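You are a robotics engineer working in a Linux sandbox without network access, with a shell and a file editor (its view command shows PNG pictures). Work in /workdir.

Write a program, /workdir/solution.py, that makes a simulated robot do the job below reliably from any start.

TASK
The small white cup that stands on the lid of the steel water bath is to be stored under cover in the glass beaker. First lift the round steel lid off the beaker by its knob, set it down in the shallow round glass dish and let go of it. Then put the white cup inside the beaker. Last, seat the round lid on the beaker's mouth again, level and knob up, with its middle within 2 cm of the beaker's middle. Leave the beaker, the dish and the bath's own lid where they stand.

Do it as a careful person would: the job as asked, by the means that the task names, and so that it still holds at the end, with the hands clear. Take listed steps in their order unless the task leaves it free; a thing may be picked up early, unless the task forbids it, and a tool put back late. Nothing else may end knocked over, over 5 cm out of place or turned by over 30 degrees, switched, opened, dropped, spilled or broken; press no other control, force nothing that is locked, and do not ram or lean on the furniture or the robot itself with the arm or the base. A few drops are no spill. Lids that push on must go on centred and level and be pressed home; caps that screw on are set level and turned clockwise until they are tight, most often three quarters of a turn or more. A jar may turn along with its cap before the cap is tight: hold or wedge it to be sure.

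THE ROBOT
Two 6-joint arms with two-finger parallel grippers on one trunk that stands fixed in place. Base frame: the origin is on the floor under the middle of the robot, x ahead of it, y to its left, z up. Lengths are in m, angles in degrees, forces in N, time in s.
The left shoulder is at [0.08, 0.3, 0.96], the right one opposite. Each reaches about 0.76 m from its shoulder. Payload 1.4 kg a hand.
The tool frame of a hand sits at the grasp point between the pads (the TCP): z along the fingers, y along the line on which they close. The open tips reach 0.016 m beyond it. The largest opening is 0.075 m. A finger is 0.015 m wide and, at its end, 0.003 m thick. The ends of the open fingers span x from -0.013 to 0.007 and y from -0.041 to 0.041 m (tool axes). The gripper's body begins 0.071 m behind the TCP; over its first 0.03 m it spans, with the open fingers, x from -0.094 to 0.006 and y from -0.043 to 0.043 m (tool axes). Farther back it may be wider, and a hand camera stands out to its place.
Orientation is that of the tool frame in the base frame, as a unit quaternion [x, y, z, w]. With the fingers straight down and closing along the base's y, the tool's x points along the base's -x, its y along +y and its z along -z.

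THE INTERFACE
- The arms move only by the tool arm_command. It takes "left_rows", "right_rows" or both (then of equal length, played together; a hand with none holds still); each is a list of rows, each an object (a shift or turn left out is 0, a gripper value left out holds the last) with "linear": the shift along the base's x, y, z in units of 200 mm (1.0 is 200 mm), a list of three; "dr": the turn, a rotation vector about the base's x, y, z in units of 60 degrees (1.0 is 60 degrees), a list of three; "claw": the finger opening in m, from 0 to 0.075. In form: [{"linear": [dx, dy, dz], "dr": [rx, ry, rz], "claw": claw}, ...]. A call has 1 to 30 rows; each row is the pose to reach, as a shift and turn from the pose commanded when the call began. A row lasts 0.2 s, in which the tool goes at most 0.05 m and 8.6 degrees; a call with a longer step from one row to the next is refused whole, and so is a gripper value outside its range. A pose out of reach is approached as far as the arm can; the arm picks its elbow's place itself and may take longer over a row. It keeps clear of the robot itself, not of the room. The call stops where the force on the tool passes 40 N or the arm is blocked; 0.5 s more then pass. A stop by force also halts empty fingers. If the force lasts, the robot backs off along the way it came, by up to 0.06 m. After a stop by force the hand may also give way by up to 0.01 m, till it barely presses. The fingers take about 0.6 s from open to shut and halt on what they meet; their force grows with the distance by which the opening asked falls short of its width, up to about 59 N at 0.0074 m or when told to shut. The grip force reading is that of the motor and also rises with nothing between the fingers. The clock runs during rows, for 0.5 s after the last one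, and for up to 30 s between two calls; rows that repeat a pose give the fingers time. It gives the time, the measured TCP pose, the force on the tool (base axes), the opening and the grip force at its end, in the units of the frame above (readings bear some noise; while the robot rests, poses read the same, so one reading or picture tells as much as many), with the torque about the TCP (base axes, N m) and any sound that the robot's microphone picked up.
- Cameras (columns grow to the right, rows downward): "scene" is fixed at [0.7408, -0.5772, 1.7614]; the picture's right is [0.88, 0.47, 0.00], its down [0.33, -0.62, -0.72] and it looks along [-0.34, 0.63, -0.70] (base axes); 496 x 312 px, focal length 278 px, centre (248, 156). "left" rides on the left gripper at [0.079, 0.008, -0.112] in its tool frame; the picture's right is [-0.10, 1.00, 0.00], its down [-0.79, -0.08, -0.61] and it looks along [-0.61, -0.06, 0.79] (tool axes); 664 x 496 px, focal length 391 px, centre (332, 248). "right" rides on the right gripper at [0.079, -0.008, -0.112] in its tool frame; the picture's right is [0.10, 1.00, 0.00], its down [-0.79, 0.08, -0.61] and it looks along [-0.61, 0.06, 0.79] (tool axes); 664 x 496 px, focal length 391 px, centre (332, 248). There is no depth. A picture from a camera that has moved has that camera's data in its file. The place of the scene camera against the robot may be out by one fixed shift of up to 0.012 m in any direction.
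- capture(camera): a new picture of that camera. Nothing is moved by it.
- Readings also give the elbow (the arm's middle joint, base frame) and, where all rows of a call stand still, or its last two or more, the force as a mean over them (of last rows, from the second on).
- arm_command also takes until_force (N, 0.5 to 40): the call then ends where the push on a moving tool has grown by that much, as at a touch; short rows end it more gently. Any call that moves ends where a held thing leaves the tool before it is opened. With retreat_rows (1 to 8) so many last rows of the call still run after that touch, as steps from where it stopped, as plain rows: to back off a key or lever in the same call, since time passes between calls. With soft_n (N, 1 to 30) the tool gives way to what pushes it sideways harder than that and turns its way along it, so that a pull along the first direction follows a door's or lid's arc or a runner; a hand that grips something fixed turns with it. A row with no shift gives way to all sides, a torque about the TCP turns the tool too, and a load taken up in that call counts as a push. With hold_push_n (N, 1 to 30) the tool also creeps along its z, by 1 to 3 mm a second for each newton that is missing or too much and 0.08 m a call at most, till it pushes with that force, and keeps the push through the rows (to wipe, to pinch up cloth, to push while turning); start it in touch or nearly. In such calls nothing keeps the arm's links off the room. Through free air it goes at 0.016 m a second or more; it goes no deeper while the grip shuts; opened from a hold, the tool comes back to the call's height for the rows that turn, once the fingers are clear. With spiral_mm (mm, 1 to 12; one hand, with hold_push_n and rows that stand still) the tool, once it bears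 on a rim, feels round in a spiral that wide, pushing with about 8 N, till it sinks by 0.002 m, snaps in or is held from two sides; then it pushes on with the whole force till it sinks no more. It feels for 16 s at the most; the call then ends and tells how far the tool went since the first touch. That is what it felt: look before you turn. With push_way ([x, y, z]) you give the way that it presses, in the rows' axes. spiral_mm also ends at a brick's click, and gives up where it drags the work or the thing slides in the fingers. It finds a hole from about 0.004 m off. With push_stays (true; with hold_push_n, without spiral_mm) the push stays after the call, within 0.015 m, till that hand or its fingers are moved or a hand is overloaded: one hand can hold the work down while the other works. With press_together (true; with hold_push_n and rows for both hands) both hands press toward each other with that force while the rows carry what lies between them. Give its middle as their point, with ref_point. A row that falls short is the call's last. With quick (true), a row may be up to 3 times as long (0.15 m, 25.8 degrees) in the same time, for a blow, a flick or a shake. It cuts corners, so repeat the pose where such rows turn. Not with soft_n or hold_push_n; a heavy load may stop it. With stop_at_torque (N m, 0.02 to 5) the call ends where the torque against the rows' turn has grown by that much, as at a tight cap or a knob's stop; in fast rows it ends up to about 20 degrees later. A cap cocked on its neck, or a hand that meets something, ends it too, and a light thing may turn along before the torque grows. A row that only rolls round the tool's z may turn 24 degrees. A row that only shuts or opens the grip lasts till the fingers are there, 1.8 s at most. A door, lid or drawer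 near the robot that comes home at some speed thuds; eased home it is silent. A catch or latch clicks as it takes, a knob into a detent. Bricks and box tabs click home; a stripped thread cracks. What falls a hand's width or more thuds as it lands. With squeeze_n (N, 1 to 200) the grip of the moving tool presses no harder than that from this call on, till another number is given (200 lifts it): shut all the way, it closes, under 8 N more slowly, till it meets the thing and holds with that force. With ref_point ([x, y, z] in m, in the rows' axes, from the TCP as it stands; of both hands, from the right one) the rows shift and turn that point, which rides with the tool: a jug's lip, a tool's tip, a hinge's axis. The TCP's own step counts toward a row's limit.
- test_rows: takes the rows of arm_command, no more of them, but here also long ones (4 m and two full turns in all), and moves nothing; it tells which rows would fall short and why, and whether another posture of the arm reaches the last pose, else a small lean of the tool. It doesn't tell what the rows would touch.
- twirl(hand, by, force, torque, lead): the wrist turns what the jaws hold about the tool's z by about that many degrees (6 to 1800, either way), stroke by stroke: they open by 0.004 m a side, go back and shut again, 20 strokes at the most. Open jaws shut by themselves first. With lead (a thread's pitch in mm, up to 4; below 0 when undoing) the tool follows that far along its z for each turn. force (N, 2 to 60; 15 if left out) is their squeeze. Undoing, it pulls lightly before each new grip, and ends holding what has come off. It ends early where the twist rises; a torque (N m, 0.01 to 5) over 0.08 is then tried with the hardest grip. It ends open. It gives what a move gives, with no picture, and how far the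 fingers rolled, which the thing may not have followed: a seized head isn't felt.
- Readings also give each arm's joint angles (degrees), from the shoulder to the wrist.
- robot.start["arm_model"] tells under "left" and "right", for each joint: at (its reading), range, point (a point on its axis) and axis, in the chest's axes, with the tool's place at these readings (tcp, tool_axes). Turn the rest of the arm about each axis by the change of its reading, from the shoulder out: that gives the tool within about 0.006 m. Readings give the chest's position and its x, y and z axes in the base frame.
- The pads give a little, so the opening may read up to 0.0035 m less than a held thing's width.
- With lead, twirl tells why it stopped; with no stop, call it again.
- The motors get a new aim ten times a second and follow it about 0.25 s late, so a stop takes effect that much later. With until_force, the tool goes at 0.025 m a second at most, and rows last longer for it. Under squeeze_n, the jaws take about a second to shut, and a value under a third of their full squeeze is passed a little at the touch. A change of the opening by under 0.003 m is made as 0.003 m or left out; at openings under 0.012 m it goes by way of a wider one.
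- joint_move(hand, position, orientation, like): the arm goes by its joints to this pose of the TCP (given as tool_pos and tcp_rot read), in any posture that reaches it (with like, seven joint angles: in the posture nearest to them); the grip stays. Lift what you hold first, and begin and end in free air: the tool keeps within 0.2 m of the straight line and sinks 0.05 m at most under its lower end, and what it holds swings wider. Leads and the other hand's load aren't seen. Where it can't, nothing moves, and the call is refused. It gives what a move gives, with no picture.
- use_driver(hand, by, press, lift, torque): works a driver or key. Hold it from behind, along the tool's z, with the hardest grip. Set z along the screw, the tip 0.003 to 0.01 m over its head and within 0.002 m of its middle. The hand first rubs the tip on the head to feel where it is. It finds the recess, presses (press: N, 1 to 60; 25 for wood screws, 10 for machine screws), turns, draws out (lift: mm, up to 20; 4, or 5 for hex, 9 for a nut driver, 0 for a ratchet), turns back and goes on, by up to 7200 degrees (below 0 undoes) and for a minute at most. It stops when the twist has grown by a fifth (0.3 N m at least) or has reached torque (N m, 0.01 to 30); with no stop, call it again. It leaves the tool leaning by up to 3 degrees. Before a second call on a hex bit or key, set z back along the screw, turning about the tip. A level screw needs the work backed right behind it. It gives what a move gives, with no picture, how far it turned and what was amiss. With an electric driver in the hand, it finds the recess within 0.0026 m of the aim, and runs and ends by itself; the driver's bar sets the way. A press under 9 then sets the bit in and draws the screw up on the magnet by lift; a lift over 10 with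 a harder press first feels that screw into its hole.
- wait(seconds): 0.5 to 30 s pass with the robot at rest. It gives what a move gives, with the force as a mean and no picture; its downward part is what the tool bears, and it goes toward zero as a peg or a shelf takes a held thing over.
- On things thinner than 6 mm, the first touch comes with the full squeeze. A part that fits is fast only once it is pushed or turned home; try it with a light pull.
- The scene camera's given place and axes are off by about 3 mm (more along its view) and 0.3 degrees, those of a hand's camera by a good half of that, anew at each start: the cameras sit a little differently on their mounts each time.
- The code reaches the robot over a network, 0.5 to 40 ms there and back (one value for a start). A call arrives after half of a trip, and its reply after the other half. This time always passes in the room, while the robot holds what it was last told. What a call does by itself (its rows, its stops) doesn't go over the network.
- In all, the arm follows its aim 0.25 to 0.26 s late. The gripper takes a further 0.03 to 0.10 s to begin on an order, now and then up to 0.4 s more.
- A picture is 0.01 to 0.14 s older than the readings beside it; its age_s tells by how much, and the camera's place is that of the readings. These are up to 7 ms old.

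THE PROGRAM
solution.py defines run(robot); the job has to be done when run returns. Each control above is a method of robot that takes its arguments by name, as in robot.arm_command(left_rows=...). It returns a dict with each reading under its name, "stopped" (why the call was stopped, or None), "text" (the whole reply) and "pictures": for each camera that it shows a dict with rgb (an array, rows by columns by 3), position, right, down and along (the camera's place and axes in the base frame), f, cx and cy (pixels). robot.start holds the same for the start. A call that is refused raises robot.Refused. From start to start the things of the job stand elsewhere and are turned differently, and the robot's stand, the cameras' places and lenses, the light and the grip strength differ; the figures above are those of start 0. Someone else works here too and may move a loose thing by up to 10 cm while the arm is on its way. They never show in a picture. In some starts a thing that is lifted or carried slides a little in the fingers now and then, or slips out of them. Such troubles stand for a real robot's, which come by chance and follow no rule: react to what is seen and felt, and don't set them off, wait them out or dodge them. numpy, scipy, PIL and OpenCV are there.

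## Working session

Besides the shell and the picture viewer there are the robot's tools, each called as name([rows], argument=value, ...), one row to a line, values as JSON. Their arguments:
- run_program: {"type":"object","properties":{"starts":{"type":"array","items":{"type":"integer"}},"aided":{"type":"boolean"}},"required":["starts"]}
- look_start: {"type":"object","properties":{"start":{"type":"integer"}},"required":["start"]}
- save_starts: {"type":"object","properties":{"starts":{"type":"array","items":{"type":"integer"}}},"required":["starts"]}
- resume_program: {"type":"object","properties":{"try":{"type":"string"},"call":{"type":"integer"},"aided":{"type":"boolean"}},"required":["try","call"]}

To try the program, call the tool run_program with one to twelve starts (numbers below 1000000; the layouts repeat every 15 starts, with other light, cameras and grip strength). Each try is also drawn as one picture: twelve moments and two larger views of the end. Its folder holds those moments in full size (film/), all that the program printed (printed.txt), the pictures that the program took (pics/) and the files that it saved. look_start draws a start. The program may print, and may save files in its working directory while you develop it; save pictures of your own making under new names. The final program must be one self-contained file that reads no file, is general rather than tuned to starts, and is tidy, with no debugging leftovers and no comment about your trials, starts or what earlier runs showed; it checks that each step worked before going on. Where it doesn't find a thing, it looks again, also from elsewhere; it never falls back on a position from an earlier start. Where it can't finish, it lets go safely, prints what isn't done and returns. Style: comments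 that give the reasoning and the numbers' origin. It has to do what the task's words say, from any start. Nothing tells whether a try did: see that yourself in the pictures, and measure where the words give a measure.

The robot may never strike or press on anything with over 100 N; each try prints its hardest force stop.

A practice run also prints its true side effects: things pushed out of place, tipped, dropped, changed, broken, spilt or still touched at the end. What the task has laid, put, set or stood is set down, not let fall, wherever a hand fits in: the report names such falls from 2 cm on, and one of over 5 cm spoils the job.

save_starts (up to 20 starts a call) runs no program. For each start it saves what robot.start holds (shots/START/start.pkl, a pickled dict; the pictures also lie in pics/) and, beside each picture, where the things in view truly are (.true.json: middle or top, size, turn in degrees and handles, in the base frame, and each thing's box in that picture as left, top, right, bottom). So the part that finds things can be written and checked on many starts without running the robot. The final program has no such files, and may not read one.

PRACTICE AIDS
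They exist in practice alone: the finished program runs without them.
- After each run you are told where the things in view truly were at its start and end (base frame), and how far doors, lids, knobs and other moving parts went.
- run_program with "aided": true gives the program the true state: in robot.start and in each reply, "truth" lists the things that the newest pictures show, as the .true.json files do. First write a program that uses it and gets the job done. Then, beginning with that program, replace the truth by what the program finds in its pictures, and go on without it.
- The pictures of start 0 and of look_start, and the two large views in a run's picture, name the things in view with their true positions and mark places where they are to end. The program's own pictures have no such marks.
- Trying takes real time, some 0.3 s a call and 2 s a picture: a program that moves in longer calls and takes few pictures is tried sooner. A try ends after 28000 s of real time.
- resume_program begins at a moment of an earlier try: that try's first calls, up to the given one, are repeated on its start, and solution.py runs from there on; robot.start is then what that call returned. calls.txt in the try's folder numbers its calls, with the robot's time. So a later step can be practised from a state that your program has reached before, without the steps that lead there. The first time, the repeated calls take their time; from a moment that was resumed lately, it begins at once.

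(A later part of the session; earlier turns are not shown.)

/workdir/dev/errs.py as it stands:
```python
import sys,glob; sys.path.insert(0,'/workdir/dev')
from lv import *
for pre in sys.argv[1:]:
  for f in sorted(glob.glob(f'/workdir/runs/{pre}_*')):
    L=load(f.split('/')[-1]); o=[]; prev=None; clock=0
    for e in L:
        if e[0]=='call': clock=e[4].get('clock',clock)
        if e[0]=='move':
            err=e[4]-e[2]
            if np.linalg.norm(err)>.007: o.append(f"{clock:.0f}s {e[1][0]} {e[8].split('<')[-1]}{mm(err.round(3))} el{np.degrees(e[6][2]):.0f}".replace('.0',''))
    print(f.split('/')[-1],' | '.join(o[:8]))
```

```bash
cd /workdir; cat src/d_job.py
```

```text
Guise = namedtuple("Guise", "outline height least axis blur mark", defaults=[UP, 1.1, None])
COVERED = Guise(COVERED_BEAKER, BEAKER_RIM, 0.24, mark=KNOB)
UNCOVERED = Guise(BEAKER, BEAKER_RIM, 0.3)
EMPTY_DISH = Guise(DISH, DISH_RIM, 0.3, blur=1.8)
LOW_LID = Guise(LID, GLASS_FLOOR, 0.24, mark=KNOB)
OFF_CENTRE_LID = Guise(LID, BEAKER_RIM, 0.31, mark=KNOB)
FALLEN_LID = [LOW_LID, Guise(LID, DISH_RIM, 0.28, mark=KNOB)] + [
    Guise(LID, BENCH + 0.009, 0.3, unit(UP + 0.2 * heading(yaw)), mark=KNOB) for yaw in range(0, 360, 45)]
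HIGH_CUP = Guise(CUP_FROM_SIDE, BATH_TOP, 0.27)
LOW_CUP = Guise(CUP_FROM_ABOVE, BENCH, 0.3)
FALLEN_CUP = [Guise(CUP_BASE_FIRST, BENCH + CUP_HEIGHT, 0.24, -UP)] + [
    Guise(outline, BENCH + 0.0118, 0.24, unit(heading(yaw) + 0.14 * UP))
    for outline in (CUP_BASE_FIRST, CUP_MOUTH_FIRST) for yaw in range(0, 360, 15)]

PAD_HOLD = np.array([-0.001, 0.0, 0.0095])
TRAVEL = 1.055


def in_any_light(outline):
    outline = outline.copy()
    outline[np.isin(outline[:, 6], (RISE, FALL)), 6] = EDGE
    return outline


class Thing:
    def __init__(self, name, usual, fallen=()):
        self.name, self.usual, self.fallen, self.guise, self.place = name, usual, fallen, usual[0], None

    def spot(self, view):
        def tracked(guise, outline):
            place, score = view.track(guise._replace(outline=outline), self.place)
            return score + 0.05 - guise.least, place, guise

        def alike(guises):
            return [guise for guise in guises
                    if guise.axis @ self.guise.axis > 0.8 and abs(guise.height - self.guise.height) < 0.02]

        fits = [tracked(self.guise, self.guise.outline)]
        if fits[0][0] < 0.1:
            fits += [tracked(guise, guise.outline) for guise in alike(self.usual)]
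            fits += [tracked(guise, in_any_light(guise.outline)) for guise in alike(self.fallen)]
            place, score = view.search(self.guise, lambda places: apart(places, self.place) < 0.13)
            fits.append((score - self.guise.least, place, self.guise))
        margin, place, guise = max(fits, key=lambda found: found[0])
        if margin < 0:
            self.place = None
            raise Trouble("the %s is not where it was" % self.name)
        moved, self.place, self.guise = np.linalg.norm(place - self.place), place, guise
        if moved > 0.025:
            raise Trouble("the %s has been moved" % self.name)
        return moved

    def seek(self, views, allowed):
        best = 0.0
        for guises, same_views in zip((self.usual, self.fallen), tee(views)):
            for view in same_views:
                for guise in guises:
                    place, score = view.search(guise, allowed)
                    if score - guise.least > best:
                        best, self.guise, self.place = score - guise.least, guise, place
                if best > 0.1:
                    return


class Job:
    def __init__(self, robot):
        self.left, self.right = Arm(robot, "left"), Arm(robot, "right")
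        self.beaker, self.dish = Thing("beaker", [UNCOVERED]), Thing("dish", [EMPTY_DISH])
        self.lid, self.cup = Thing("lid", [COVERED, OFF_CENTRE_LID], FALLEN_LID), Thing("cup", [LOW_CUP], FALLEN_CUP)
        self.cup.guise = HIGH_CUP
        self.edge = self.handle = None
        self.way_out = []

    def bench_shots(self, arm):
        self.make_way_for(arm)
        for yaw, height, pitch in ((20, 1.18, 40), (-20, 1.18, 40), (-20, 1.11, 25), (20, 1.11, 25),
                                   (40, 1.07, 5), (0, 1.07, 5), (-40, 1.07, 5)):
            point = at_height(arm.pivots[0], height) + (0.3 if pitch > 5 else 0.26) * heading(yaw)
            arm.travel(point, Stance(yaw, pitch), TCP, TRAVEL)
            yield arm.shoot()

    def bath_shots(self):
        for x, y, z, yaw in ((0.33, 0.26, 1.3, -15), (0.4, 0.33, 1.28, 5), (0.42, 0.2, 1.3, 0), (0.42, 0.42, 1.3, -10)):
            self.left.go(np.array([x, y, z]), Stance(yaw, 60))
            yield self.left.shoot()

    def survey_bench(self):
        for arm in (self.right, self.left):
            arm.go(np.array([0.285, arm.pivots[0, 1], 1.03]), Stance(0, 0))
        arm = self.right
        shots = [arm.shoot(), *islice(self.bench_shots(arm), 4)]
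        arm.calibrate(shots)
        views = [arm.view(shot) for shot in shots]
        self.edge = views[0].bench_edge()
        self.dish.seek(views[::-1], self.on_bench)
        self.lid.seek(views[1:], self.on_bench)
        self.beaker.place = at_height(self.locate(self.lid), BEAKER_RIM)

    def survey_bath(self):
        arm, more = self.left, self.bath_shots()
        shots = [arm.shoot()]
        self.park(arm)
        shots += [arm.shoot(), *islice(more, 2)]
        arm.calibrate(shots)
        best = 0.1
        for count, shot in enumerate(chain(shots[2:], more), 1):
            foot, score = arm.view(shot).fit_handle(np.array([0.57, 0.3, BATH_TOP]), [0.1, 0.2, 0.012])
            if score > best:
                self.handle, best = foot, score
            if count > 1 and self.handle is not None:
                return
        raise Trouble("the handle of the bath's lid is not found")

    def on_bench(self, places):
        free = (places[:, 0] > self.edge) & (places[:, 0] < 0.75) & (np.abs(places[:, 1]) < 0.65)
        for box in (BATH_BOX, PUMP_BOX) if self.handle is not None else ():
            free &= box_gap(places, *(box + self.handle)) > -0.005
        return free

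    def locate(self, thing):
        if thing.place is None:
            arms = (self.right, self.left) if thing is self.cup else (self.right,)
            thing.seek((arm.view(shot) for arm in arms for shot in self.bench_shots(arm)), self.on_bench)
        if thing.place is None:
            raise Trouble("the %s is not found" % thing.name)
        return thing.place

    def park(self, arm):
        point = np.array([0.27, arm.pivots[0, 1], 1.15])
        if np.linalg.norm(arm.pos - point) > 0.02:
            arm.travel(point, Stance(0, 45), TCP, TRAVEL)

    def make_way_for(self, arm):
        other = self.left if arm is self.right else self.right
        if other.pos[1] / other.pivots[0, 1] < 0.65:
            self.park(other)

    def withdraw(self):
        while self.way_out:
            self.left.go(*self.way_out[0], step=0.015)
            self.way_out.pop(0)
        for arm in (self.right, self.left):
            if arm.pos[2] < TRAVEL - 0.015:
                arm.go(at_height(arm.pos, TRAVEL) - 0.02 * heading(arm.stance.yaw) * (arm.pos[2] < 0.95), step=0.02)

    def bench_space(self, arm, aim):
        balls = [BATH_CORNER + [*self.handle, 0]]
        if aim is not self.beaker and self.beaker.place is not None:
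            balls += [ring(self.beaker.place - depth * UP, 0.032, 0.004) for depth in (0.004, 0.03, 0.06)]
        if aim is self.cup and self.lid.place is not None:
            balls += [ring(self.lid.place + 0.008 * UP, 0.04, 0.004), [[*self.lid.place + 0.016 * UP, 0.011]]]
        bench = [[self.edge, -1, 0], [2, 1, BENCH - 0.002]]
        return Space(arm, [BATH_BOX + self.handle, PUMP_BOX + self.handle, bench], np.vstack(balls))

    def turn_clear(self, aim, point, stance, hold, width):
        changes = grid(np.arange(-60, 61, 5), [0, 3, 6], [0])
        costs = np.abs(changes) @ [1e-4, 1e-3, 0]
        return self.bench_space(self.right, aim).choose(point, changes + stance, costs, hold, width)

    def approach(self, arm, thing, stance, hold, offset, hover, tolerance):
        self.make_way_for(arm)
        arm.travel(thing.place + offset + 0.045 * UP - 0.03 * heading(stance.yaw), stance, hold, TRAVEL)
        thing.spot(arm.look())
        for _ in range(3):
            arm.settle(thing.place + offset + hover * UP, stance, hold)
            if thing.spot(arm.look()) < tolerance:
                break

    def take_lid(self, target):
        arm, lid = self.right, self.lid
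        places = [at_height(self.locate(thing), BEAKER_RIM + 0.025 + KNOB_HEIGHT) for thing in (target, lid)]
        knob, on_beaker = KNOB_HEIGHT * lid.guise.axis, lid.place[2] > BEAKER_RIM - 0.03
        stance = arm.reachable(places, Stance(arm.azimuth(lid.place) / 2, 32), PAD_HOLD)
        stance = self.turn_clear(self.beaker if on_beaker else lid, lid.place + knob, stance, PAD_HOLD, 0.05)
        if not stance:
            raise Trouble("the hand does not fit in to the lid")
        arm.release(0.05)
        self.approach(arm, lid, stance, PAD_HOLD, knob, 0.0, 0.003)
        if lid.guise is COVERED:
            self.beaker.place = lid.place
        arm.seize(lid, 25, 0.016, 0.023)
        arm.carry(lid.place + 0.025 * UP, step=0.01)

    def move_lid(self, target, sink, guise):
        arm, lid = self.right, self.lid
        if not arm.load:
            self.take_lid(target)
        stance = arm.load.stance._replace(yaw=arm.azimuth(self.locate(target)) / 2)
        arm.travel(target.place + 0.025 * UP, stance, arm.load.foot, BEAKER_RIM + 0.025)
        target.spot(arm.look_past_load(LID, KNOB_HEIGHT))
        stance = arm.levelled(stance)
        arm.settle(target.place + 0.008 * UP, stance, arm.load.foot)
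        arm.carry(target.place - sink * UP, stance, step=0.004)
        lid.guise, lid.place = guise, target.place - sink * UP
        arm.release(0.04)
        arm.go(arm.pos + 0.04 * UP - 0.03 * heading(stance.yaw), step=0.015)
        view = arm.look()
        lid.spot(view)
        middle, axis, _ = view.fit_held(LID, lid.place, lid.guise.axis, 0.0)
        if apart(middle, target.place) > 0.01 or axis[2] < np.cos(np.radians(8)):
            raise Trouble("the lid does not sit level in the middle of the %s" % target.name)
        self.withdraw()

    def look_over_bath(self, point, stance, hold, doubt):
        arm = self.left
        stance = arm.reachable([point], stance, hold)
        arm.go(point + max(0, (attitude(stance) @ (hold - arm.eye))[2]) * UP, stance, hold)
        view = arm.look()
        foot, score = view.fit_handle(self.handle, doubt)
        if score < 0.08:
            raise Trouble("the handle of the bath's lid is not made out")
        self.handle, moved = foot, foot - self.handle
        return view, moved

    def find_cup_on_bath(self):
        def on_lid(places):
            return (np.abs(places - self.handle - [0.01, -0.06, 0])[:, :2] < [0.105, 0.13]).all(1)

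        if self.left.pos[2] < BATH_TOP:
            self.left.travel(np.array([0.33, 0.26, 1.26]), Stance(0, 60), TCP, TRAVEL)
        for offset, yaw in (([-0.085, -0.02, 0.055], 0), ([-0.085, 0.04, 0.055], -30), ([-0.12, -0.07, 0.07], 0)):
            view, _ = self.look_over_bath(self.handle + offset, Stance(yaw, 60), TIP_HOLD, [0.024, 0.016, 0.012])
            place, score = view.search(HIGH_CUP._replace(height=self.handle[2]), on_lid)
            if score > HIGH_CUP.least:
                self.cup.place = at_height(place, self.handle[2])
                return True
        return False

    def aim_at_cup(self):
        arm, cup = self.left, self.cup
        plan = BathPlanner(arm, self.handle, cup.place).plan()
        for _ in range(3):
            yaw, pitch, roll = plan.stance
            point = at_height(cup.place + plan.start - 0.085 * heading(yaw), self.handle[2] + 0.045)
            point[0] = min(point[0], self.handle[0] - 0.04)
            stance = Stance(yaw, min(pitch, 60 + roll / 5), roll)
            view, moved = self.look_over_bath(point, stance, plan.hold, [0.008] * 3)
            cup.place = cup.place + moved
            cup.spot(view)
            cup.place[2] = self.handle[2]
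            plan = BathPlanner(arm, self.handle, cup.place).plan()
            if abs(plan.stance.yaw - yaw) < 20 and abs(plan.stance.roll - roll) < 40:
                break
        return plan

    def reach_for_cup(self):
        arm, cup = self.left, self.cup
        stance, width, hold, start, way, stroke, room = self.aim_at_cup()
        if room < -0.004:
            raise Trouble("the hand does not fit in to the cup")
        point = cup.place + start
        arm.release(width)
        self.way_out = [(point + way + PORCH, stance, hold)]
        for share in (1, 0.5, 0.2, 0):
            arm.settle(point + share * way, stance, hold)
            self.way_out.insert(0, (point + share * way + 0.003 * UP * (stroke is None), stance, hold))
        if stroke is None:
            arm.seize(cup, 8, 0.024, 0.032)
        else:
            arm.settle(point + stroke, stance, hold)
        self.withdraw()

    def free_spot(self):
        spots = grid([self.edge + 0.05], np.arange(-0.02, 0.101, 0.01), [BENCH])
        room = [apart(spots, thing.place) for thing in (self.beaker, self.dish) if thing.place is not None]
        return spots[np.argmax(np.min(room + [np.full(len(spots), 0.15)], 0))]

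    def resting_stances(self, arm):
        spot = self.free_spot()
        stances = grid([np.clip(arm.azimuth(spot), -20, 20)], np.arange(10, 87, 2), [0])
        return stances[self.bench_space(arm, self.cup).room_from_above(spot + 0.013 * UP, stances, TIP_HOLD, 0.05) > 0.008]

    def set_down(self, arm):
        thing, _, hold, axis, _ = arm.load
        spot, stances = self.free_spot(), self.resting_stances(arm)
        if len(stances) == 0:
            raise Trouble("there is no free place for the %s" % thing.name)
        upright = attitude(stances)[:, 2] @ axis
        stance, upright = Stance(*stances[np.argmax(upright)]), upright.max()
        lean = np.sqrt(max(1 - upright ** 2, 0))
        foot = spot + max(0.012 * lean, CUP_RADIUS * lean - CUP_HEIGHT * upright) * UP
        self.make_way_for(arm)
        if arm.pos[2] > BATH_TOP:
            arm.carry(np.minimum(arm.at(hold), [self.edge + 0.08, np.inf, np.inf]))
            arm.carry(foot + 0.12 * UP, stance)
        arm.travel(foot + 0.015 * UP, stance, hold, BENCH + 0.12)
        arm.carry(foot - 0.002 * UP, stance, step=0.004)
        thing.guise, thing.place = LOW_CUP if thing is self.cup else LOW_LID, spot if upright > 0.7 else None
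        arm.release(0.05)
        arm.go(arm.pos + 0.1 * UP - 0.03 * heading(stance.yaw), step=0.02)

    def shift_cup(self):
        cup = self.cup
        offset = 0.019 * cup.guise.axis
        offset[2] = max(offset[2], BENCH + 0.013 - cup.place[2])
        for arm in (self.right, self.left) if cup.place[1] < 0 else (self.left, self.right):
            stances = grid(np.arange(-60, 61, 10), np.arange(0, 57, 8), np.arange(-105, 106, 15))
            costs = np.abs(stances - [0, 24, 0]) @ [2e-5, 2e-5, 2e-5]
            stances = stances + [arm.azimuth(cup.place), 0, 0]
            rots = attitude(stances)
            upright = (attitude(self.resting_stances(arm))[:, 2] @ (cup.guise.axis @ rots).T).max(0, initial=-1)
            costs += 0.02 * (1 - upright) + 0.02 * np.abs(rots[:, :, 1] @ cup.guise.axis)
            fit = (np.abs(rots[:, :, 1] @ cup.guise.axis) < 0.25) & (np.abs(rots[:, 2, 1]) < 0.25)
            stance = self.bench_space(arm, cup).choose(cup.place + offset, stances[fit], costs[fit], PAD_HOLD, 0.044)
            if stance:
                break
        else:
            raise Trouble("no hand fits in to the cup")
        arm.release(0.044)
        self.approach(arm, cup, stance, PAD_HOLD, offset, 0.022, 0.003)
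        arm.go(cup.place + offset + 0.005 * UP, stance, PAD_HOLD, step=0.005)
        arm.settle(cup.place + offset, stance, PAD_HOLD)
        arm.seize(cup, 8, 0.022, 0.032)
        arm.carry(cup.place + 0.1 * UP - 0.03 * heading(stance.yaw), step=0.015)

    def pinch_stance(self):
        arm, cup, beaker = self.right, self.cup, self.locate(self.beaker)
        if cup.guise is not LOW_CUP:
            return None
        pitch = arm.reachable([beaker - 0.025 * UP], Stance(arm.azimuth(beaker) / 2, 19), TIP_HOLD).pitch
        return self.turn_clear(cup, cup.place + 0.014 * UP, Stance(10, pitch), TIP_HOLD, 0.04)

    def pinch_cup(self, stance):
        arm, cup = self.right, self.cup
        offset = turn([0, 0, np.radians(stance.yaw)]) @ [-0.004, 0.0115, CUP_HEIGHT - 0.0065]
        arm.release(0.019)
        self.approach(arm, cup, stance, TIP_HOLD, offset, 0.016, 0.002)
        arm.go(cup.place + offset + 0.003 * UP, stance, TIP_HOLD, step=0.004)
        arm.settle(cup.place + offset, stance, TIP_HOLD)
        arm.seize(cup, 8, 0.0036, 0.012, shut=0.003)
        arm.carry(cup.place + 0.02 * UP, stance, step=0.008)

    def lowest_release(self, stance, opening):
        rot, rim, load = attitude(stance), self.beaker.place, self.right.load
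        collar = ring(rot @ load.axis * CUP_HEIGHT, CUP_RADIUS, 0)[:, :3]
        outline = np.vstack([FINGER_ROOT[:1], FINGER, FINGER_ROOT[1:]]) + [0, opening / 2, 0]
        outline = np.linspace(outline[:-1], outline[1:], 30).reshape(-1, 3)
        fingers = (np.vstack([outline, outline * [1, -1, 1]]) - load.foot) @ rot.T
        for depth in np.arange(0.065, 0.045, -0.001):
            inside = np.vstack([collar, fingers[fingers[:, 2] < depth]])[:, :2]
            middle, radius = cv2.minEnclosingCircle(np.float32(1000 * inside))
            if radius / 1000 < BEAKER_BORE - 0.004:
                break
        return rim - [middle[0] / 1000, middle[1] / 1000, depth]

    def open_in_beaker(self, widths):
        arm = self.right
        for width in widths:
            arm.release(width)
            if arm.width < width - 0.002:
                arm.grip(max(arm.width - 0.008, 0))
                break

    def lower_cup(self):
        arm, beaker = self.right, self.beaker
        stance = arm.load.stance._replace(yaw=arm.azimuth(self.locate(beaker)) / 2)
        arm.travel(at_height(beaker.place, BEAKER_RIM + 0.028), stance, arm.load.foot, BEAKER_RIM + 0.028)
        beaker.spot(arm.look_past_load(CUP_FROM_ABOVE, CUP_HEIGHT))
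        opening, (cup, _, hold, axis, _) = max(arm.width + 0.005, 0.012), arm.load
        foot, rim = self.lowest_release(stance, opening), beaker.place[2]
        for steps in (1, 3, 5):
            arm.settle(at_height(foot, rim - 0.015), stance, hold)
            for above in (0.016, 0.005):
                arm.go(foot + above * UP, stance, hold, step=0.005)
            arm.settle(foot, stance, hold)
            cup.place = beaker.place - (BEAKER_RIM - GLASS_FLOOR) * UP
            self.open_in_beaker(opening + 0.004 * np.arange(steps))
            arm.go(foot + 0.03 * UP, stance, hold, step=0.006)
            arm.go(at_height(foot, rim + 0.005), stance, hold)
            view = arm.look()
            beaker.spot(view)
            if view.fit_held(CUP_FROM_ABOVE, arm.at(hold), arm.rot @ axis, CUP_HEIGHT)[2] < 0.3:
                return self.withdraw()
        cup.place = None
        raise Trouble("the cup clings to a finger")

    def stow_cup(self):
        left, right, cup = self.left, self.right, self.cup
        for _ in range(20):
            if right.load and right.width < 0.015:
                self.lower_cup()
            elif right.load or left.load:
                self.set_down(right if right.load else left)
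            elif cup.guise is HIGH_CUP and self.find_cup_on_bath():
                self.reach_for_cup()
            elif apart(self.find_cup_on_bench(), self.locate(self.beaker)) < BEAKER_BORE:
                return
            elif stance := self.pinch_stance():
                self.pinch_cup(stance)
            else:
                self.shift_cup()
        raise Trouble("the cup is still not in the beaker")

    def find_cup_on_bench(self):
        if self.cup.guise is HIGH_CUP:
            self.cup.place = None
            self.park(self.left)
        return self.locate(self.cup)

    def uncover(self):
        self.move_lid(self.dish, DISH_RIM - GLASS_FLOOR, LOW_LID)

    def cover(self):
        self.move_lid(self.beaker, 0.0, COVERED)

    def let_go(self):
        for arm in (self.left, self.right):
            if arm.load:
                self.set_down(arm)

    def stand_clear(self):
        for arm in (self.left, self.right):
            self.park(arm)

    def attempt(self, step, tries):
        for earlier in range(tries):
            try:
                if earlier:
                    self.withdraw()
                step()
                return True
            except Trouble as trouble:
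                print("Trouble: %s." % trouble)
        return False


def run(robot):
    job = Job(robot)
    steps = [(job.survey_bench, 2, "find the beaker"), (job.survey_bath, 2, "find the bath's lid"),
             (job.uncover, 5, "set the lid down in the dish"), (job.stow_cup, 10, "put the cup in the beaker"),
             (job.cover, 5, "seat the lid on the beaker")]
    while steps and job.attempt(*steps[0][:2]):
        steps.pop(0)
    for step in (job.withdraw, job.let_go, job.stand_clear):
        job.attempt(step, 3)
    print("Not done: %s." % "; ".join(what for _, _, what in steps) if steps else "Done: the cup is under cover.")
```

```bash
cd /workdir; cat dev/lv.py dev/wrap.py; python dev/lv.py 028_start63 40 205 | cut -c1-220 | head -150
```

```text
"""lv.py run [from_clock [to_clock]] [-m] [-p]: text log; -p draws detections into dev/a.png, -f full views"""
import pickle,sys,numpy as np
np.set_printoptions(precision=1,suppress=True,linewidth=220,floatmode='fixed')
exec(open('/workdir/dev/core.py').read())
def label(im,t,row=0): cv2.putText(im,t,(3,14+15*row),0,0.45,(0,0,0),3); cv2.putText(im,t,(3,14+15*row),0,0.45,(0,255,255),1); return im
def sheet(ims,cols,f='/workdir/dev/a.png'):
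    ims=list(ims)
    while len(ims)%cols: ims.append(ims[0]*0)
    cv2.imwrite(f,np.vstack([np.hstack(ims[i:i+cols]) for i in range(0,len(ims),cols)]))
def overlay(args,outl,place,axis=UP,S=260):
    v=View(*args); F=v.facing(place[None],axis)[0]; uv=v.project(place+outl[:,:3]@F); c=(uv.max(0)+uv.min(0))/2; half=(uv.max(0)-uv.min(0)).max()*0.75
    k=S/2/half; M=np.array([[-k,0,S/2+c[0]*k],[0,-k,S/2+c[1]*k]])
    o=cv2.warpAffine(np.ascontiguousarray(args[0]['rgb'][...,::-1]),M,(S,S),flags=cv2.INTER_CUBIC)
    for p in uv@M[:,:2].T+M[:,2]: cv2.circle(o,(int(p[0]*16),int(p[1]*16)),16,(0,0,255),-1,cv2.LINE_AA,4)
    return o
NAME={'COVERED_BEAKER':('plug',0),'LID':('plug',0),'BEAKER':('lab beaker',1),'DISH':('petri dish',1),'CUP':('small white cup',0),'CUP_FROM_SIDE':('small white cup',0),'CUP_FROM_ABOVE':('small white cup',0),'CUP_BASE_FIRST':('small white cup',0),'CUP_MOUTH_FIRST':('small white cup',0)}
def true(tr,o):
    n,i=NAME.get(o,(None,0))
    if n not in tr: return None
    return np.r_[tr[n]['centre'][:2],tr[n]['foot_top_z'][i]]
def mm(v): return str(np.round(np.array(v)*1e3,1).tolist()).replace(' ','')
def load(run): return pickle.load(open(f'/workdir/runs/{run}/log.pkl','rb'))
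if __name__=='__main__':
    A=[a for a in sys.argv[1:] if a[0]!='-']; O=[a for a in sys.argv[1:] if a[0]=='-']
    L=load(A[0]); t0=float(A[1]) if len(A)>1 else 0; t1=float(A[2]) if len(A)>2 else 1e9
    clock=0; ims=[]; full=[]; n=0
    for e in L:
        if e[0]=='call': clock=e[4].get('clock',clock); n=e[1]
        if not t0<=clock<=t1: continue
        if e[0]=='note': print(f'{clock:.0f}s #{n}',e[2])
        elif e[0]=='call' and e[2]!='capture':
            rows=e[3].get('left_rows') or e[3].get('right_rows'); h='left' if 'left_rows' in e[3] else 'right'
            if rows and 'claw' in rows[0] and '-q' not in O: print(f'{clock:.0f}s #{n} {h} claw',rows[0]['claw'],'->',e[4][h+'_width'],e[4][h+'_gripper_force'])
            if e[4].get('stopped'): print(f'{clock:.0f}s #{n} STOP',e[4]['stopped'])
            snd=[l for l in e[4].get('text','').split('\n') if 'sound' in l.lower() or 'heard' in l.lower()]
            if snd: print(f'{clock:.0f}s #{n}',snd)
        elif e[0]=='move' and '-m' in O: print(f'{clock:.0f}s #{n} {e[1][0]} to',mm(e[2]),'err',mm(e[4]-e[2]),'p%.0f'%np.degrees(np.arccos(-e[3][2,2])),'w%.1f'%(e[7]*1e3),e[8].split('<')[-1])
        elif e[0]=='view' and '-f' in O:
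            full.append(label(cv2.resize(np.ascontiguousarray(e[2][0]['rgb'][::-1,::-1,::-1]),None,fx=.6,fy=.6,interpolation=cv2.INTER_AREA),f'{clock:.0f}s #{n} '+e[4].split('<')[-1]))
        elif e[0]=='fit_handle':
            v=L[e[1]]; r=e[4]; t=true(v[3],'CUP'); c0=globals().get('c0',t)
            if '-q' not in O: print(f'{clock:.0f}s #{n} handle {r[1]:.2f} chg',mm(r[0]-e[3][0]),*(['err',mm(r[0]-c0-[-.024,-.035,0]),'true cup',mm(t-c0),v[3]['small white cup']['tilt']] if t is not None else []))
        elif e[0] in('search','track','fit_held'):
            v=L[e[1]]; r=e[4]; t=true(v[3],e[2])
            if e[2].endswith('_FIRST'):
                if r[1]<max(x[4][1] for x in L if x[0]==e[0] and x[1]==e[1] and x[2].endswith('_FIRST')): continue
                if t is not None: t=np.array(v[3]['small white cup']['centre'])-.0105*e[6]
                print('   axis',np.round(e[6],2).tolist(),'tilt',v[3].get('small white cup',{}).get('tilt'),end=' ')
            if r[0] is None: print(f'{clock:.0f}s',e[0],e[2],'none'); continue
            x=''
            if e[0]=='fit_held': x=' tilt '+str(np.degrees(r[1][:2]).round(1))+' slid '+mm(r[0]-e[3][0])
            if e[0]=='track': x=' chg '+mm(r[0]-e[3][0])
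            if '-q' not in O: print(f'{clock:.0f}s #{n} {e[0]} {e[2][:7]} {r[-1]:.2f}',('err '+mm(r[0]-t) if t is not None else 'at '+mm(r[0]))+x)
            if '-p' in O: ims.append(label(overlay(v[2],globals()[e[2]],r[0],r[1] if e[0]=='fit_held' else e[6] if len(e)>6 else UP),f'{clock:.0f}s {e[0]} {r[-1]:.2f}'))
    if ims: sheet(ims,6)
    if full: sheet(full,4,'/workdir/dev/b.png')

# ---- development wrapper ----
import pickle as _pk, traceback as _tb, sys as _sys, time as _time
_LOG=[]; _TRUTH={}; _CLOCK=[0]
def _note(*a): _LOG.append(('note',_CLOCK[0],' '.join(str(np.round(x,4).tolist()) if isinstance(x,(np.ndarray,float,np.floating)) else str(x) for x in a)))
class _Proxy:
    def __init__(s,r):
        s._r=r; s.start=r.start; s.Refused=r.Refused; s._n=0; s._t(r.start); _LOG.append(('start',r.start))
    def _t(s,rep):
        for t in rep.get('truth') or []: _TRUTH[t['name']]=t
    def __getattr__(s,k):
        f=getattr(s._r,k)
        def g(**kw):
            rep=f(**kw); s._n+=1; s._t(rep); _CLOCK[0]=rep.get('clock',_CLOCK[0])
            _LOG.append(('call',s._n,k,kw,{a:b for a,b in rep.items() if a!='pictures'})); return rep
        return g
def _caller(n=2):
    f=_sys._getframe(n); o=[]
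    while f and len(o)<3:
        if not f.f_code.co_name.startswith(('_','<')): o.append(f.f_code.co_name)
        f=f.f_back
    return '<'.join(o)
def _patch():
    v0=View.__init__
    def _init(s,*a):
        v0(s,*a); s.n=len(_LOG); _LOG.append(('view',s.n,a,dict(_TRUTH),_caller(),_CLOCK[0]))
    View.__init__=_init
    def _name(o): return [k for k,v in globals().items() if isinstance(v,np.ndarray) and v.shape==getattr(o,'outline',o).shape and np.array_equal(v[:,:3],getattr(o,'outline',o)[:,:3])][0]
    for nm in ('search','track','fit_held'):
        def mk(nm,f):
            def _g(s,o,*a,**k):
                r=f(s,o,*a,**k); _LOG.append((nm,s.n,_name(o),[x for x in a if not callable(x)],r,_caller(),getattr(o,'axis',UP))); return r
            return _g
        setattr(View,nm,mk(nm,getattr(View,nm)))
    h0=View.fit_handle
    def _fh(s,near,span):
        r=h0(s,near,span); _LOG.append(('fit_handle',s.n,'HANDLE',[near],r,_caller())); return r
    View.fit_handle=_fh
    m0=Arm.move
    def _move(s,pos,rot=None,*a,**k):
        R=s.rot if rot is None else rot
        try: m0(s,pos,rot,*a,**k)
        finally: _LOG.append(('move',s.side,np.array(pos),R,s.pos,s.rot,s.joints,s.width,_caller(),dict(_TRUTH)))
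    Arm.move=_move
    b0=View.bench_edge
    def _be(s):
        r=b0(s); _note('edge',r); return r
    View.bench_edge=_be
    c0=Arm.calibrate
    def _cal(s,shots):
        e=s.eye; c0(s,shots); _note('calib',s.side,np.degrees(s.offset[3:]).round(2),(s.eye-e)*1e3)
    Arm.calibrate=_cal
    a0=Job.aim_at_cup
    def _aim(s):
        r=a0(s); _note('plan',mm(s.cup.place-s.handle+[-.024,-.035,0]),[int(x) for x in r.stance],r.width,'start',mm(r.start),'way',mm(r.way),'stroke',r.stroke if r.stroke is None else mm(r.stroke),'room',mm(r.room)); return r
    Job.aim_at_cup=_aim
    ch0=Space.choose
    def _ch(s,*a):
        r=ch0(s,*a); _note('choose',s.arm.side,r and [int(x) for x in r],_caller().split('<')[1]); return r
    Space.choose=_ch
    def mm(v): return str(np.round(np.array(v)*1e3).astype(int).tolist()).replace(' ','')
    t0=Trouble.__init__
    def _ti(s,*a): Exception.__init__(s,*a); _note('TROUBLE',*a,_caller())
    Trouble.__init__=_ti
_run=run
def run(robot):
    _patch()
    try: _run(_Proxy(robot))
    finally: _pk.dump(_LOG,open('log.pkl','wb'))
44s #36 fit_held LID 0.39 err [4.0,-0.9,1.0] tilt [-0.5 -0.3] slid [1.4,0.4,-0.1]
44s #36 track DISH 0.57 err [3.0,-1.0,-0.4] chg [-1.9,-0.3,2.8]
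48s #39 right claw 0.04 -> 0.0398 0.1
50s #41 track LID 0.35 err [3.4,-3.5,-0.1] chg [0.4,-0.5,1.2]
50s #41 fit_held LID 0.37 err [1.9,-3.6,0.6] tilt [1.1 0.4] slid [-1.4,-0.1,0.7]
53s #44 handle 0.16 chg [9.2,-8.1,-0.3] err [-1.6,0.9,-0.1] true cup [0.0,0.0,0.0] 0
53s #44 search CUP_FRO 0.32 err [4.5,-0.5,-0.8]
56s #46 handle 0.21 chg [2.6,2.2,-2.7] err [1.0,3.1,-2.8] true cup [0.0,0.0,0.0] 0
56s #46 track CUP_FRO 0.44 err [7.1,-1.9,-2.8] chg [-0.0,-3.6,0.0]
56s #46 plan [6,-5,0] [-24, 70, 8] 0.037 start [6,-3,11] way [-82,37,45] stroke None room 7
57s #47 left claw 0.037 -> 0.037 0.1
68s #54 left claw 0.0 -> 0.0 28.5
69s #55 left claw 0.037 -> 0.037 0.0
69s #55 TROUBLE the fingers have missed the cup seize<reach_for_cup<stow_cup
77s #62 handle 0.22 chg [-2.6,-2.4,1.6] err [-1.6,0.7,-1.2] true cup [-2.0,-84.0,0.0] 0
77s #62 search CUP_FRO 0.32 err [2.2,-1.2,-0.6]
85s #64 handle 0.19 chg [4.5,2.2,1.9] err [3.0,2.9,0.7] true cup [-2.0,-84.0,0.0] 0
85s #64 track CUP_FRO 0.32 err [0.3,4.1,0.7] chg [-6.5,3.0,0.0]
85s #64 search CUP_FRO 0.31 err [0.6,3.8,2.0]
90s #66 handle 0.09 chg [-3.0,-5.0,-2.8] err [-0.0,-2.1,-2.1] true cup [-2.0,-84.0,0.0] 0
90s #66 track CUP_FRO 0.32 err [-2.0,1.1,-2.1] chg [0.7,2.0,0.0]
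90s #66 plan [-4,-81,0] [8, 76, 90] 0.075 start [-19,4,14] way [-89,-13,45] stroke [40,6,0] room 8
94s #67 left claw 0.075 -> 0.075 0.0
117s #84 handle 0.20 chg [0.5,4.1,1.0] err [0.5,2.0,-1.1] true cup [30.0,-79.0,0.0] 0
117s #84 search CUP_FRO 0.36 err [1.1,1.8,-0.5]
124s #86 handle 0.16 chg [0.2,-3.8,2.5] err [0.7,-1.8,1.5] true cup [30.0,-79.0,0.0] 0
124s #86 track CUP_FRO 0.32 err [-0.8,0.2,1.5] chg [-2.1,2.1,0.0]
124s #86 search CUP_FRO 0.32 err [-0.8,0.2,2.0]
124s #86 plan [29,-77,0] [0, 74, 90] 0.075 start [2,-18,9] way [-90,0,20] stroke [0,48,0] room 5
128s #87 left claw 0.075 -> 0.075 0.1
148s #101 handle 0.22 chg [-1.0,4.8,-2.3] err [-0.4,3.0,-0.9] true cup [33.0,-36.0,0.0] 0
148s #101 search CUP_FRO 0.34 err [8.7,2.4,-1.8]
155s #103 handle 0.21 chg [2.5,-1.4,-2.1] err [2.2,1.6,-3.0] true cup [33.0,-36.0,0.0] 0
155s #103 track CUP_FRO -0.00 err [48.4,-16.1,0.0] chg [37.1,-17.1,3.0]
155s #103 search CUP_FRO 0.14 err [-64.7,-69.3,-2.1]
155s #103 TROUBLE the cup is not where it was spot<aim_at_cup<reach_for_cup
158s #105 handle 0.18 chg [-1.9,-1.9,2.3] err [0.3,-0.3,-0.7] true cup [33.0,-36.0,0.0] 0
158s #105 search CUP_FRO 0.33 err [-2.9,-1.2,0.1]
165s #107 handle 0.21 chg [3.2,2.8,0.6] err [3.5,2.5,-0.1] true cup [33.0,-36.0,0.0] 0
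165s #107 track CUP_FRO 0.53 err [-1.9,2.5,-0.1] chg [-2.2,0.9,0.0]
165s #107 plan [28,-36,0] [4, 80, 90] 0.075 start [3,-18,14] way [-90,-6,20] stroke [-1,16,0] room 2
168s #108 left claw 0.075 -> 0.075 0.1
187s #121 handle 0.16 chg [-3.9,0.4,-0.6] err [-0.4,2.9,-0.7] true cup [34.0,-23.0,0.0] 0
187s #121 search CUP_FRO 0.38 err [-3.8,1.1,-0.3]
193s #123 handle 0.28 chg [1.2,0.8,-2.9] err [0.8,3.7,-3.6] true cup [34.0,-23.0,0.0] 0
193s #123 track CUP_FRO 0.17 err [2.9,0.3,-2.0] chg [5.4,-1.7,1.7]
193s #123 search CUP_FRO 0.12 err [87.4,-127.7,-0.1]
193s #123 TROUBLE the cup is not where it was spot<aim_at_cup<reach_for_cup
196s #125 handle 0.19 chg [-0.5,-4.1,3.0] err [0.3,-0.4,-0.7] true cup [34.0,-23.0,0.0] 0
196s #125 search CUP_FRO 0.35 err [3.6,-0.5,-1.0]
201s #127 handle 0.28 chg [1.0,3.6,-2.5] err [1.3,3.2,-3.2] true cup [34.0,-23.0,0.0] 0
201s #127 track CUP_FRO 0.42 err [0.6,2.0,-3.2] chg [-3.9,-1.1,0.0]
201s #127 plan [33,-24,0] [-44, 86, 20] 0.0 start [-10,-15,14] way [-65,63,80] stroke [11,12,0] room 6
```

```bash
cd /workdir; python dev/lv.py 028_start63 300 390 -m | cut -c1-220; python dev/lv.py 028_start63 330 345 -p -f >/dev/null; cat runs/028_start63/printed.txt | tail -20
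```

```text
300s #192 l to [408.1,-13.6,938.8] err [-0.5,-0.1,1.4] p76 w30.6 set_down
302s #193 l to [408.1,-13.6,921.8] err [0.8,-0.2,0.2] p76 w30.6 set_down
303s #194 left claw 0.05 -> 0.0496 0.1
305s #195 l to [380.7,-3.6,1021.9] err [0.5,1.0,-1.4] p76 w49.6 stow_cup
305s #195 choose right [-5, 19, 0] pinch_stance
307s #196 right claw 0.019 -> 0.0202 0.1
308s #197 l to [381.2,-2.5,1055.0] err [0.6,1.3,-0.4] p76 w49.6 park
310s #198 l to [270.0,-2.5,1055.0] err [0.5,-0.0,-0.6] p45 w49.6 park
312s #199 l to [270.0,300.0,1150.0] err [1.9,-3.2,0.9] p45 w49.6 park
314s #200 r to [527.7,-369.9,1072.0] err [-0.0,0.8,2.5] p32 w20.2 approach
315s #201 r to [381.5,-370.2,1072.4] err [-0.5,0.9,3.1] p19 w20.2 approach
318s #202 r to [378.5,-5.3,1072.2] err [-0.7,-0.4,1.3] p29 w20.2 approach
320s #203 r to [381.5,-5.6,976.9] err [3.9,1.3,7.4] p19 w20.2 approach
320s #204 track CUP_FRO 0.61 err [4.4,-0.9,-1.5] chg [9.4,-0.9,-1.5]
322s #205 r to [420.8,-9.1,946.4] err [-1.1,-0.5,-2.3] p19 w20.2 approach
323s #206 r to [420.8,-9.1,946.4] err [-1.0,0.2,-2.1] p19 w20.2 approach
324s #207 r to [420.8,-9.1,946.4] err [-0.6,-0.7,-1.2] p19 w20.2 approach
325s #208 r to [420.8,-9.1,946.4] err [-0.6,-0.6,-0.4] p19 w20.2 approach
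325s #209 track CUP_FRO 0.54 err [3.0,-0.7,0.3] chg [-1.4,0.2,1.8]
326s #210 r to [419.4,-8.9,948.2] err [-1.2,0.6,0.3] p19 w20.2 approach
326s #211 track CUP_FRO 0.53 err [3.0,0.3,0.6] chg [-0.1,1.0,0.3]
328s #212 r to [419.3,-7.9,935.5] err [0.9,0.4,-1.9] p19 w20.2 stow_cup
329s #213 r to [419.3,-7.9,932.5] err [0.4,0.5,-0.1] p19 w20.2 pinch_cup
331s #214 right claw 0.003 -> 0.0049 8.1
333s #215 r to [419.6,-7.4,952.3] err [0.4,1.0,-0.1] p19 w4.9 pinch_cup
334s #216 r to [415.2,-5.9,1053.8] err [0.5,1.1,1.8] p28 w5.6 lower_cup
336s #217 r to [418.2,-217.4,1054.7] err [-2.3,-0.6,-0.4] p19 w5.5 lower_cup
338s #218 r to [547.2,-217.7,1054.0] err [2.0,1.8,-3.5] p27 w5.2 lower_cup
338s #219 fit_held CUP_FRO 0.57 err [13.2,0.4,28.1] tilt [-11.4  -7.3] slid [-0.5,2.8,1.7]
338s #219 track BEAKER -0.02 err [3.2,7.0,-1.8] chg [1.3,5.2,-2.5]
338s #219 track BEAKER -0.02 err [3.2,7.0,-1.8] chg [1.3,5.2,-2.5]
338s #219 search BEAKER 0.35 err [-14.3,-105.3,-8.5]
338s #219 TROUBLE the beaker has been moved spot<lower_cup<stow_cup
341s #220 r to [534.6,-326.9,1052.7] err [3.9,-1.7,1.7] p23 w5.0 lower_cup
341s #221 fit_held CUP_FRO 0.54 err [4.4,-0.8,6.5] tilt [-11.1  -7.2] slid [1.2,0.3,-0.3]
341s #221 track BEAKER -0.07 err [-5.9,-99.6,-2.3] chg [8.4,5.7,6.2]
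341s #221 track BEAKER -0.07 err [-5.9,-99.6,-2.3] chg [8.4,5.7,6.2]
341s #221 search BEAKER 0.55 err [3.7,-1.3,2.7]
341s #221 TROUBLE the beaker has been moved spot<lower_cup<stow_cup
344s #222 r to [548.5,-224.0,1052.5] err [-2.0,1.9,-2.7] p27 w5.0 lower_cup
344s #223 fit_held CUP_FRO 0.58 err [4.6,0.8,6.9] tilt [-10.7  -8.8] slid [-0.6,0.1,-0.3]
344s #223 track BEAKER 0.64 err [3.7,1.3,3.6] chg [-0.0,2.7,1.0]
346s #224 r to [556.4,-229.7,1014.0] err [-1.9,-0.1,2.7] p22 w5.0 lower_cup
347s #225 r to [556.4,-229.7,1014.0] err [-0.2,-0.2,1.0] p22 w5.0 lower_cup
350s #226 r to [558.0,-229.6,986.3] err [0.2,-1.1,-5.0] p19 w5.0 stow_cup
351s #227 r to [558.0,-229.6,975.3] err [-0.7,0.9,0.4] p19 w5.0 stow_cup
352s #228 r to [558.0,-229.6,970.3] err [-0.5,0.5,-0.4] p19 w5.0 lower_cup
353s #229 right claw 0.012 -> 0.0121 0.1
355s #230 r to [557.5,-229.7,1000.2] err [29.2,3.9,14.8] p20 w12.1 stow_cup
356s #231 r to [554.8,-229.8,1033.7] err [-4.5,-0.8,-10.9] p25 w12.1 stow_cup
356s #232 track BEAKER 0.55 err [-0.5,0.7,-11.5] chg [2.8,1.4,-15.1]
356s #232 fit_held CUP_FRO -0.03 err [-21.0,-10.7,79.1] tilt [  1.8 -11.3] slid [-6.4,0.3,-9.3]
358s #233 r to [550.4,-230.6,1055.0] err [8.2,0.6,8.0] p27 w12.1 lower_cup
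358s #233 choose right [-4, 32, 0] take_lid
360s #234 right claw 0.05 -> 0.0502 0.0
361s #235 r to [558.7,-231.2,1062.7] err [-18.3,-1.7,3.6] p30 w50.2 approach
362s #236 r to [527.6,-370.9,1062.5] err [-7.2,-2.3,4.1] p32 w50.2 approach
364s #237 r to [527.6,-370.9,978.4] err [-3.6,-2.1,1.7] p32 w50.2 approach
364s #238 track LID 0.35 err [4.2,-1.2,-1.6] chg [0.8,2.3,-1.5]
366s #239 r to [558.3,-370.7,931.9] err [-4.3,1.1,0.4] p32 w50.2 approach
367s #240 r to [558.3,-370.7,931.9] err [-1.3,1.3,1.3] p32 w50.2 approach
368s #241 r to [558.3,-370.7,931.9] err [1.6,-0.8,2.1] p32 w50.2 approach
369s #242 r to [558.3,-370.7,931.9] err [-0.4,0.7,0.7] p32 w50.2 approach
369s #243 track LID 0.33 err [2.8,-1.8,-0.7] chg [-1.4,-0.6,0.9]
371s #244 right claw 0.0 -> 0.0198 21.8
373s #245 r to [557.9,-370.0,957.6] err [-3.8,0.9,-5.8] p32 w19.8 take_lid
374s #246 r to [553.6,-369.0,1049.3] err [0.1,0.2,-0.4] p32 w19.8 move_lid
376s #247 r to [555.4,-227.2,1049.3] err [1.6,-1.9,1.7] p32 w19.8 move_lid
377s #248 r to [555.4,-227.2,1037.8] err [1.0,-0.1,-3.1] p32 w19.8 move_lid
377s #249 fit_held LID 0.39 err [3.9,-0.2,2.0] tilt [0.2 0.9] slid [0.7,1.3,-0.3]
377s #249 track BEAKER 0.64 err [2.6,1.3,0.6] chg [3.1,0.6,12.1]
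378s #250 r to [557.9,-227.9,1033.2] err [-0.3,-0.5,-0.3] p32 w19.8 move_lid
379s #251 r to [557.9,-227.9,1025.2] err [-0.2,-0.8,1.7] p32 w19.8 move_lid
380s #252 right claw 0.04 -> 0.0398 0.1
382s #253 r to [527.7,-230.7,1066.7] err [0.2,0.4,1.2] p32 w39.8 cover
382s #254 track COVERED 0.41 err [3.5,-0.5,-0.3] chg [-0.2,0.2,-0.9]
382s #254 fit_held LID 0.44 err [0.2,-0.4,0.8] tilt [-1.4 -1.6] slid [-3.2,0.1,1.1]
385s #255 r to [270.0,-300.0,1150.0] err [0.6,-0.4,7.1] p45 w39.8 park
Trouble: the fingers have missed the cup.
Trouble: the cup is not where it was.
Trouble: the cup is not where it was.
Trouble: the beaker has been moved.
Trouble: the beaker has been moved.
Done: the cup is under cover.
```

View /workdir/dev/b.png

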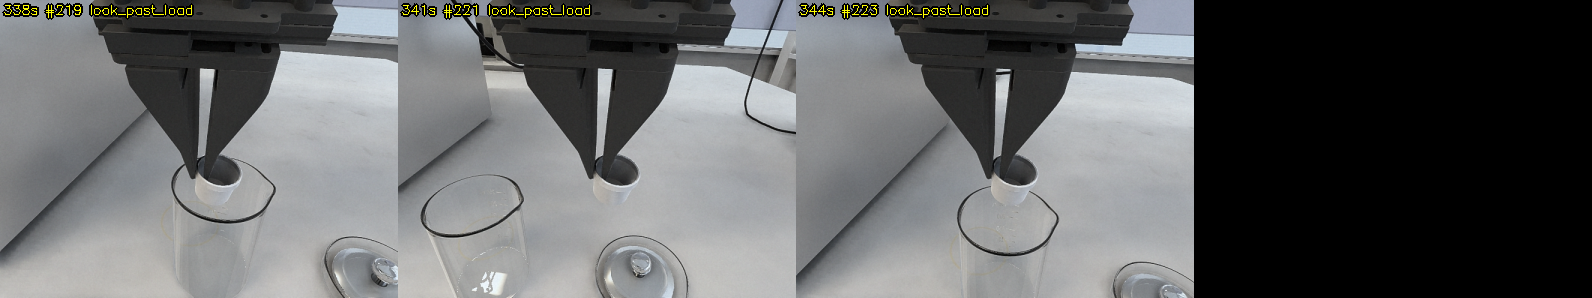

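```bash
cd /workdir; cat dev/jerr.py; python dev/jerr.py 028_start63 333 366 | cut -c1-250; python dev/errs.py 028 | cut -c1-200 | head -60
```

```text
import sys,glob; sys.path.insert(0,'/workdir/dev')
from lv import *
np.set_printoptions(precision=2)
L=load(sys.argv[1]); t0,t1=map(float,sys.argv[2:4])
class R: start=L[0][1]
arms={s:Arm(R,s) for s in ('left','right')}
for e in L:
    if e[0]=='note' and e[2].startswith('calib'):
        _,s,r=e[2].split(' ',2); a=arms[s]; a.offset=np.r_[0,0,0,np.radians(eval(r.split('] [')[0]+']'))]; a.anchor=a.forward(a.home+a.offset)[0]-a.forward(a.home)[0]
clock=0; prev={}
for e in L:
    if e[0]=='call': clock=e[4].get('clock',clock); rows=e[3].get('left_rows') or e[3].get('right_rows')
    if e[0]=='move':
        a=arms[e[1]]; g=a.solve(e[2],e[3],e[6])
        if t0<=clock<=t1 and e[1] in prev: print(f'{clock:.0f}s',e[1][0],len(rows),'asked',np.degrees(g-prev[e[1]]),'err',np.degrees(e[6]-g),mm(e[4]-e[2]),'el %.0f'%np.degrees(e[6][2]),e[8].split('<')[-1])
        prev[e[1]]=e[6]
334s r 4 asked [  3.12   1.37 -25.26  18.42   7.35   1.24] err [-0.08  0.51 -1.35  0.56 -0.35  0.04] [0.5,1.1,1.8] el 35 lower_cup
336s r 8 asked [-30.60 -25.53  37.31 -11.31 -17.41 -36.78] err [ 0.12 -0.18  0.27  0.31  0.33  0.31] [-2.3,-0.6,-0.4] el 72 lower_cup
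338s r 5 asked [ -3.72  29.44 -42.95   4.98  -0.65  -4.08] err [ 0.16  1.32 -1.59  0.64 -0.05 -0.14] [2.0,1.8,-3.5] el 28 lower_cup
341s r 5 asked [-13.95  -2.28   2.55   3.22  -3.31  -6.62] err [-0.20 -0.67  1.10 -1.72 -0.10 -0.19] [3.9,-1.7,1.7] el 31 lower_cup
344s r 5 asked [13.17  1.09 -0.68 -2.99  3.18  6.40] err [ 0.13  0.32 -0.12  0.60 -0.31  0.32] [-2.0,1.9,-2.7] el 31 lower_cup
346s r 5 asked [-1.18  5.48 -1.84  0.50 -0.55 -1.08] err [ 0.15 -0.30 -0.14  0.46  0.45  0.35] [-1.9,-0.1,2.7] el 29 lower_cup
347s r 2 asked [-0.15  0.30  0.14 -0.46 -0.45 -0.35] err [ 0.10  0.17 -0.57  0.39  0.33 -0.15] [-0.2,-0.2,1.0] el 28 lower_cup
350s r 7 asked [-0.21  1.28  4.28 -2.56 -0.61  0.14] err [-0.27  0.01  1.12 -0.68 -0.42 -0.07] [0.2,-1.1,-5.0] el 34 stow_cup
351s r 3 asked [ 0.27 -2.23  5.58 -3.81  0.42  0.07] err [ 0.05  0.04 -0.19  0.27 -0.20 -0.04] [-0.7,0.9,0.4] el 39 stow_cup
352s r 2 asked [-0.05 -0.76  2.67 -2.03  0.20  0.04] err [-0.01  0.46 -0.79  0.68 -0.24 -0.08] [-0.5,0.5,-0.4] el 41 lower_cup
355s r 7 asked [  0.05   3.44 -13.52   8.73   0.33   0.08] err [-0.06  1.80 -5.34 -4.10 -0.11 -0.40] [29.2,3.9,14.8] el 22 stow_cup
356s r 3 asked [ 0.25 -7.61  8.69  1.58  0.58  0.41] err [-0.16  2.30 -2.18  2.84 -0.41  0.05] [-4.5,-0.8,-10.9] el 28 stow_cup
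358s r 3 asked [ 0.21 -3.08 -1.46 -0.42  0.59 -0.07] err [-0.05  0.18 -1.55 -1.35  0.06 -0.19] [8.2,0.6,8.0] el 25 lower_cup
361s r 2 asked [-0.09 -1.27  2.54 -1.55  0.10 -0.05] err [ 0.12 -8.79 14.45 -5.89 -0.01  0.15] [-18.3,-1.7,3.6] el 42 approach
362s r 5 asked [-18.14  -7.72  13.73  -7.77  -5.13  -8.72] err [-0.55 -3.06  3.94 -2.08 -0.29  0.05] [-7.2,-2.3,4.1] el 60 approach
364s r 4 asked [  0.55  -1.30  21.88 -19.38   0.29  -0.05] err [-0.48 -1.49  1.95 -1.28 -0.49 -0.42] [-3.6,-2.1,1.7] el 84 approach
366s r 7 asked [ 1.15  9.15 -2.42 -5.94  0.85  0.99] err [-0.10 -1.10  1.60 -0.57 -0.44  0.02] [-4.3,1.1,0.4] el 83 approach
028_start60 157s r lower_cup[-2,-1,8] el27
028_start61 
028_start62 
028_start63 255s l reach_for_cup[-2,0,9] el31 | 320s r approach[4,1,7] el64 | 355s r stow_cup[29,4,15] el22 | 356s r stow_cup[-4,-1,-11] el28 | 358s r lower_cup[8,1,8] el25 | 361s r approach[-18,-2,4]
028_start64 
028_start65 70s l reach_for_cup[-2,-3,7] el31
028_start66 146s r take_lid[-3,1,-8] el68
028_start67 
```

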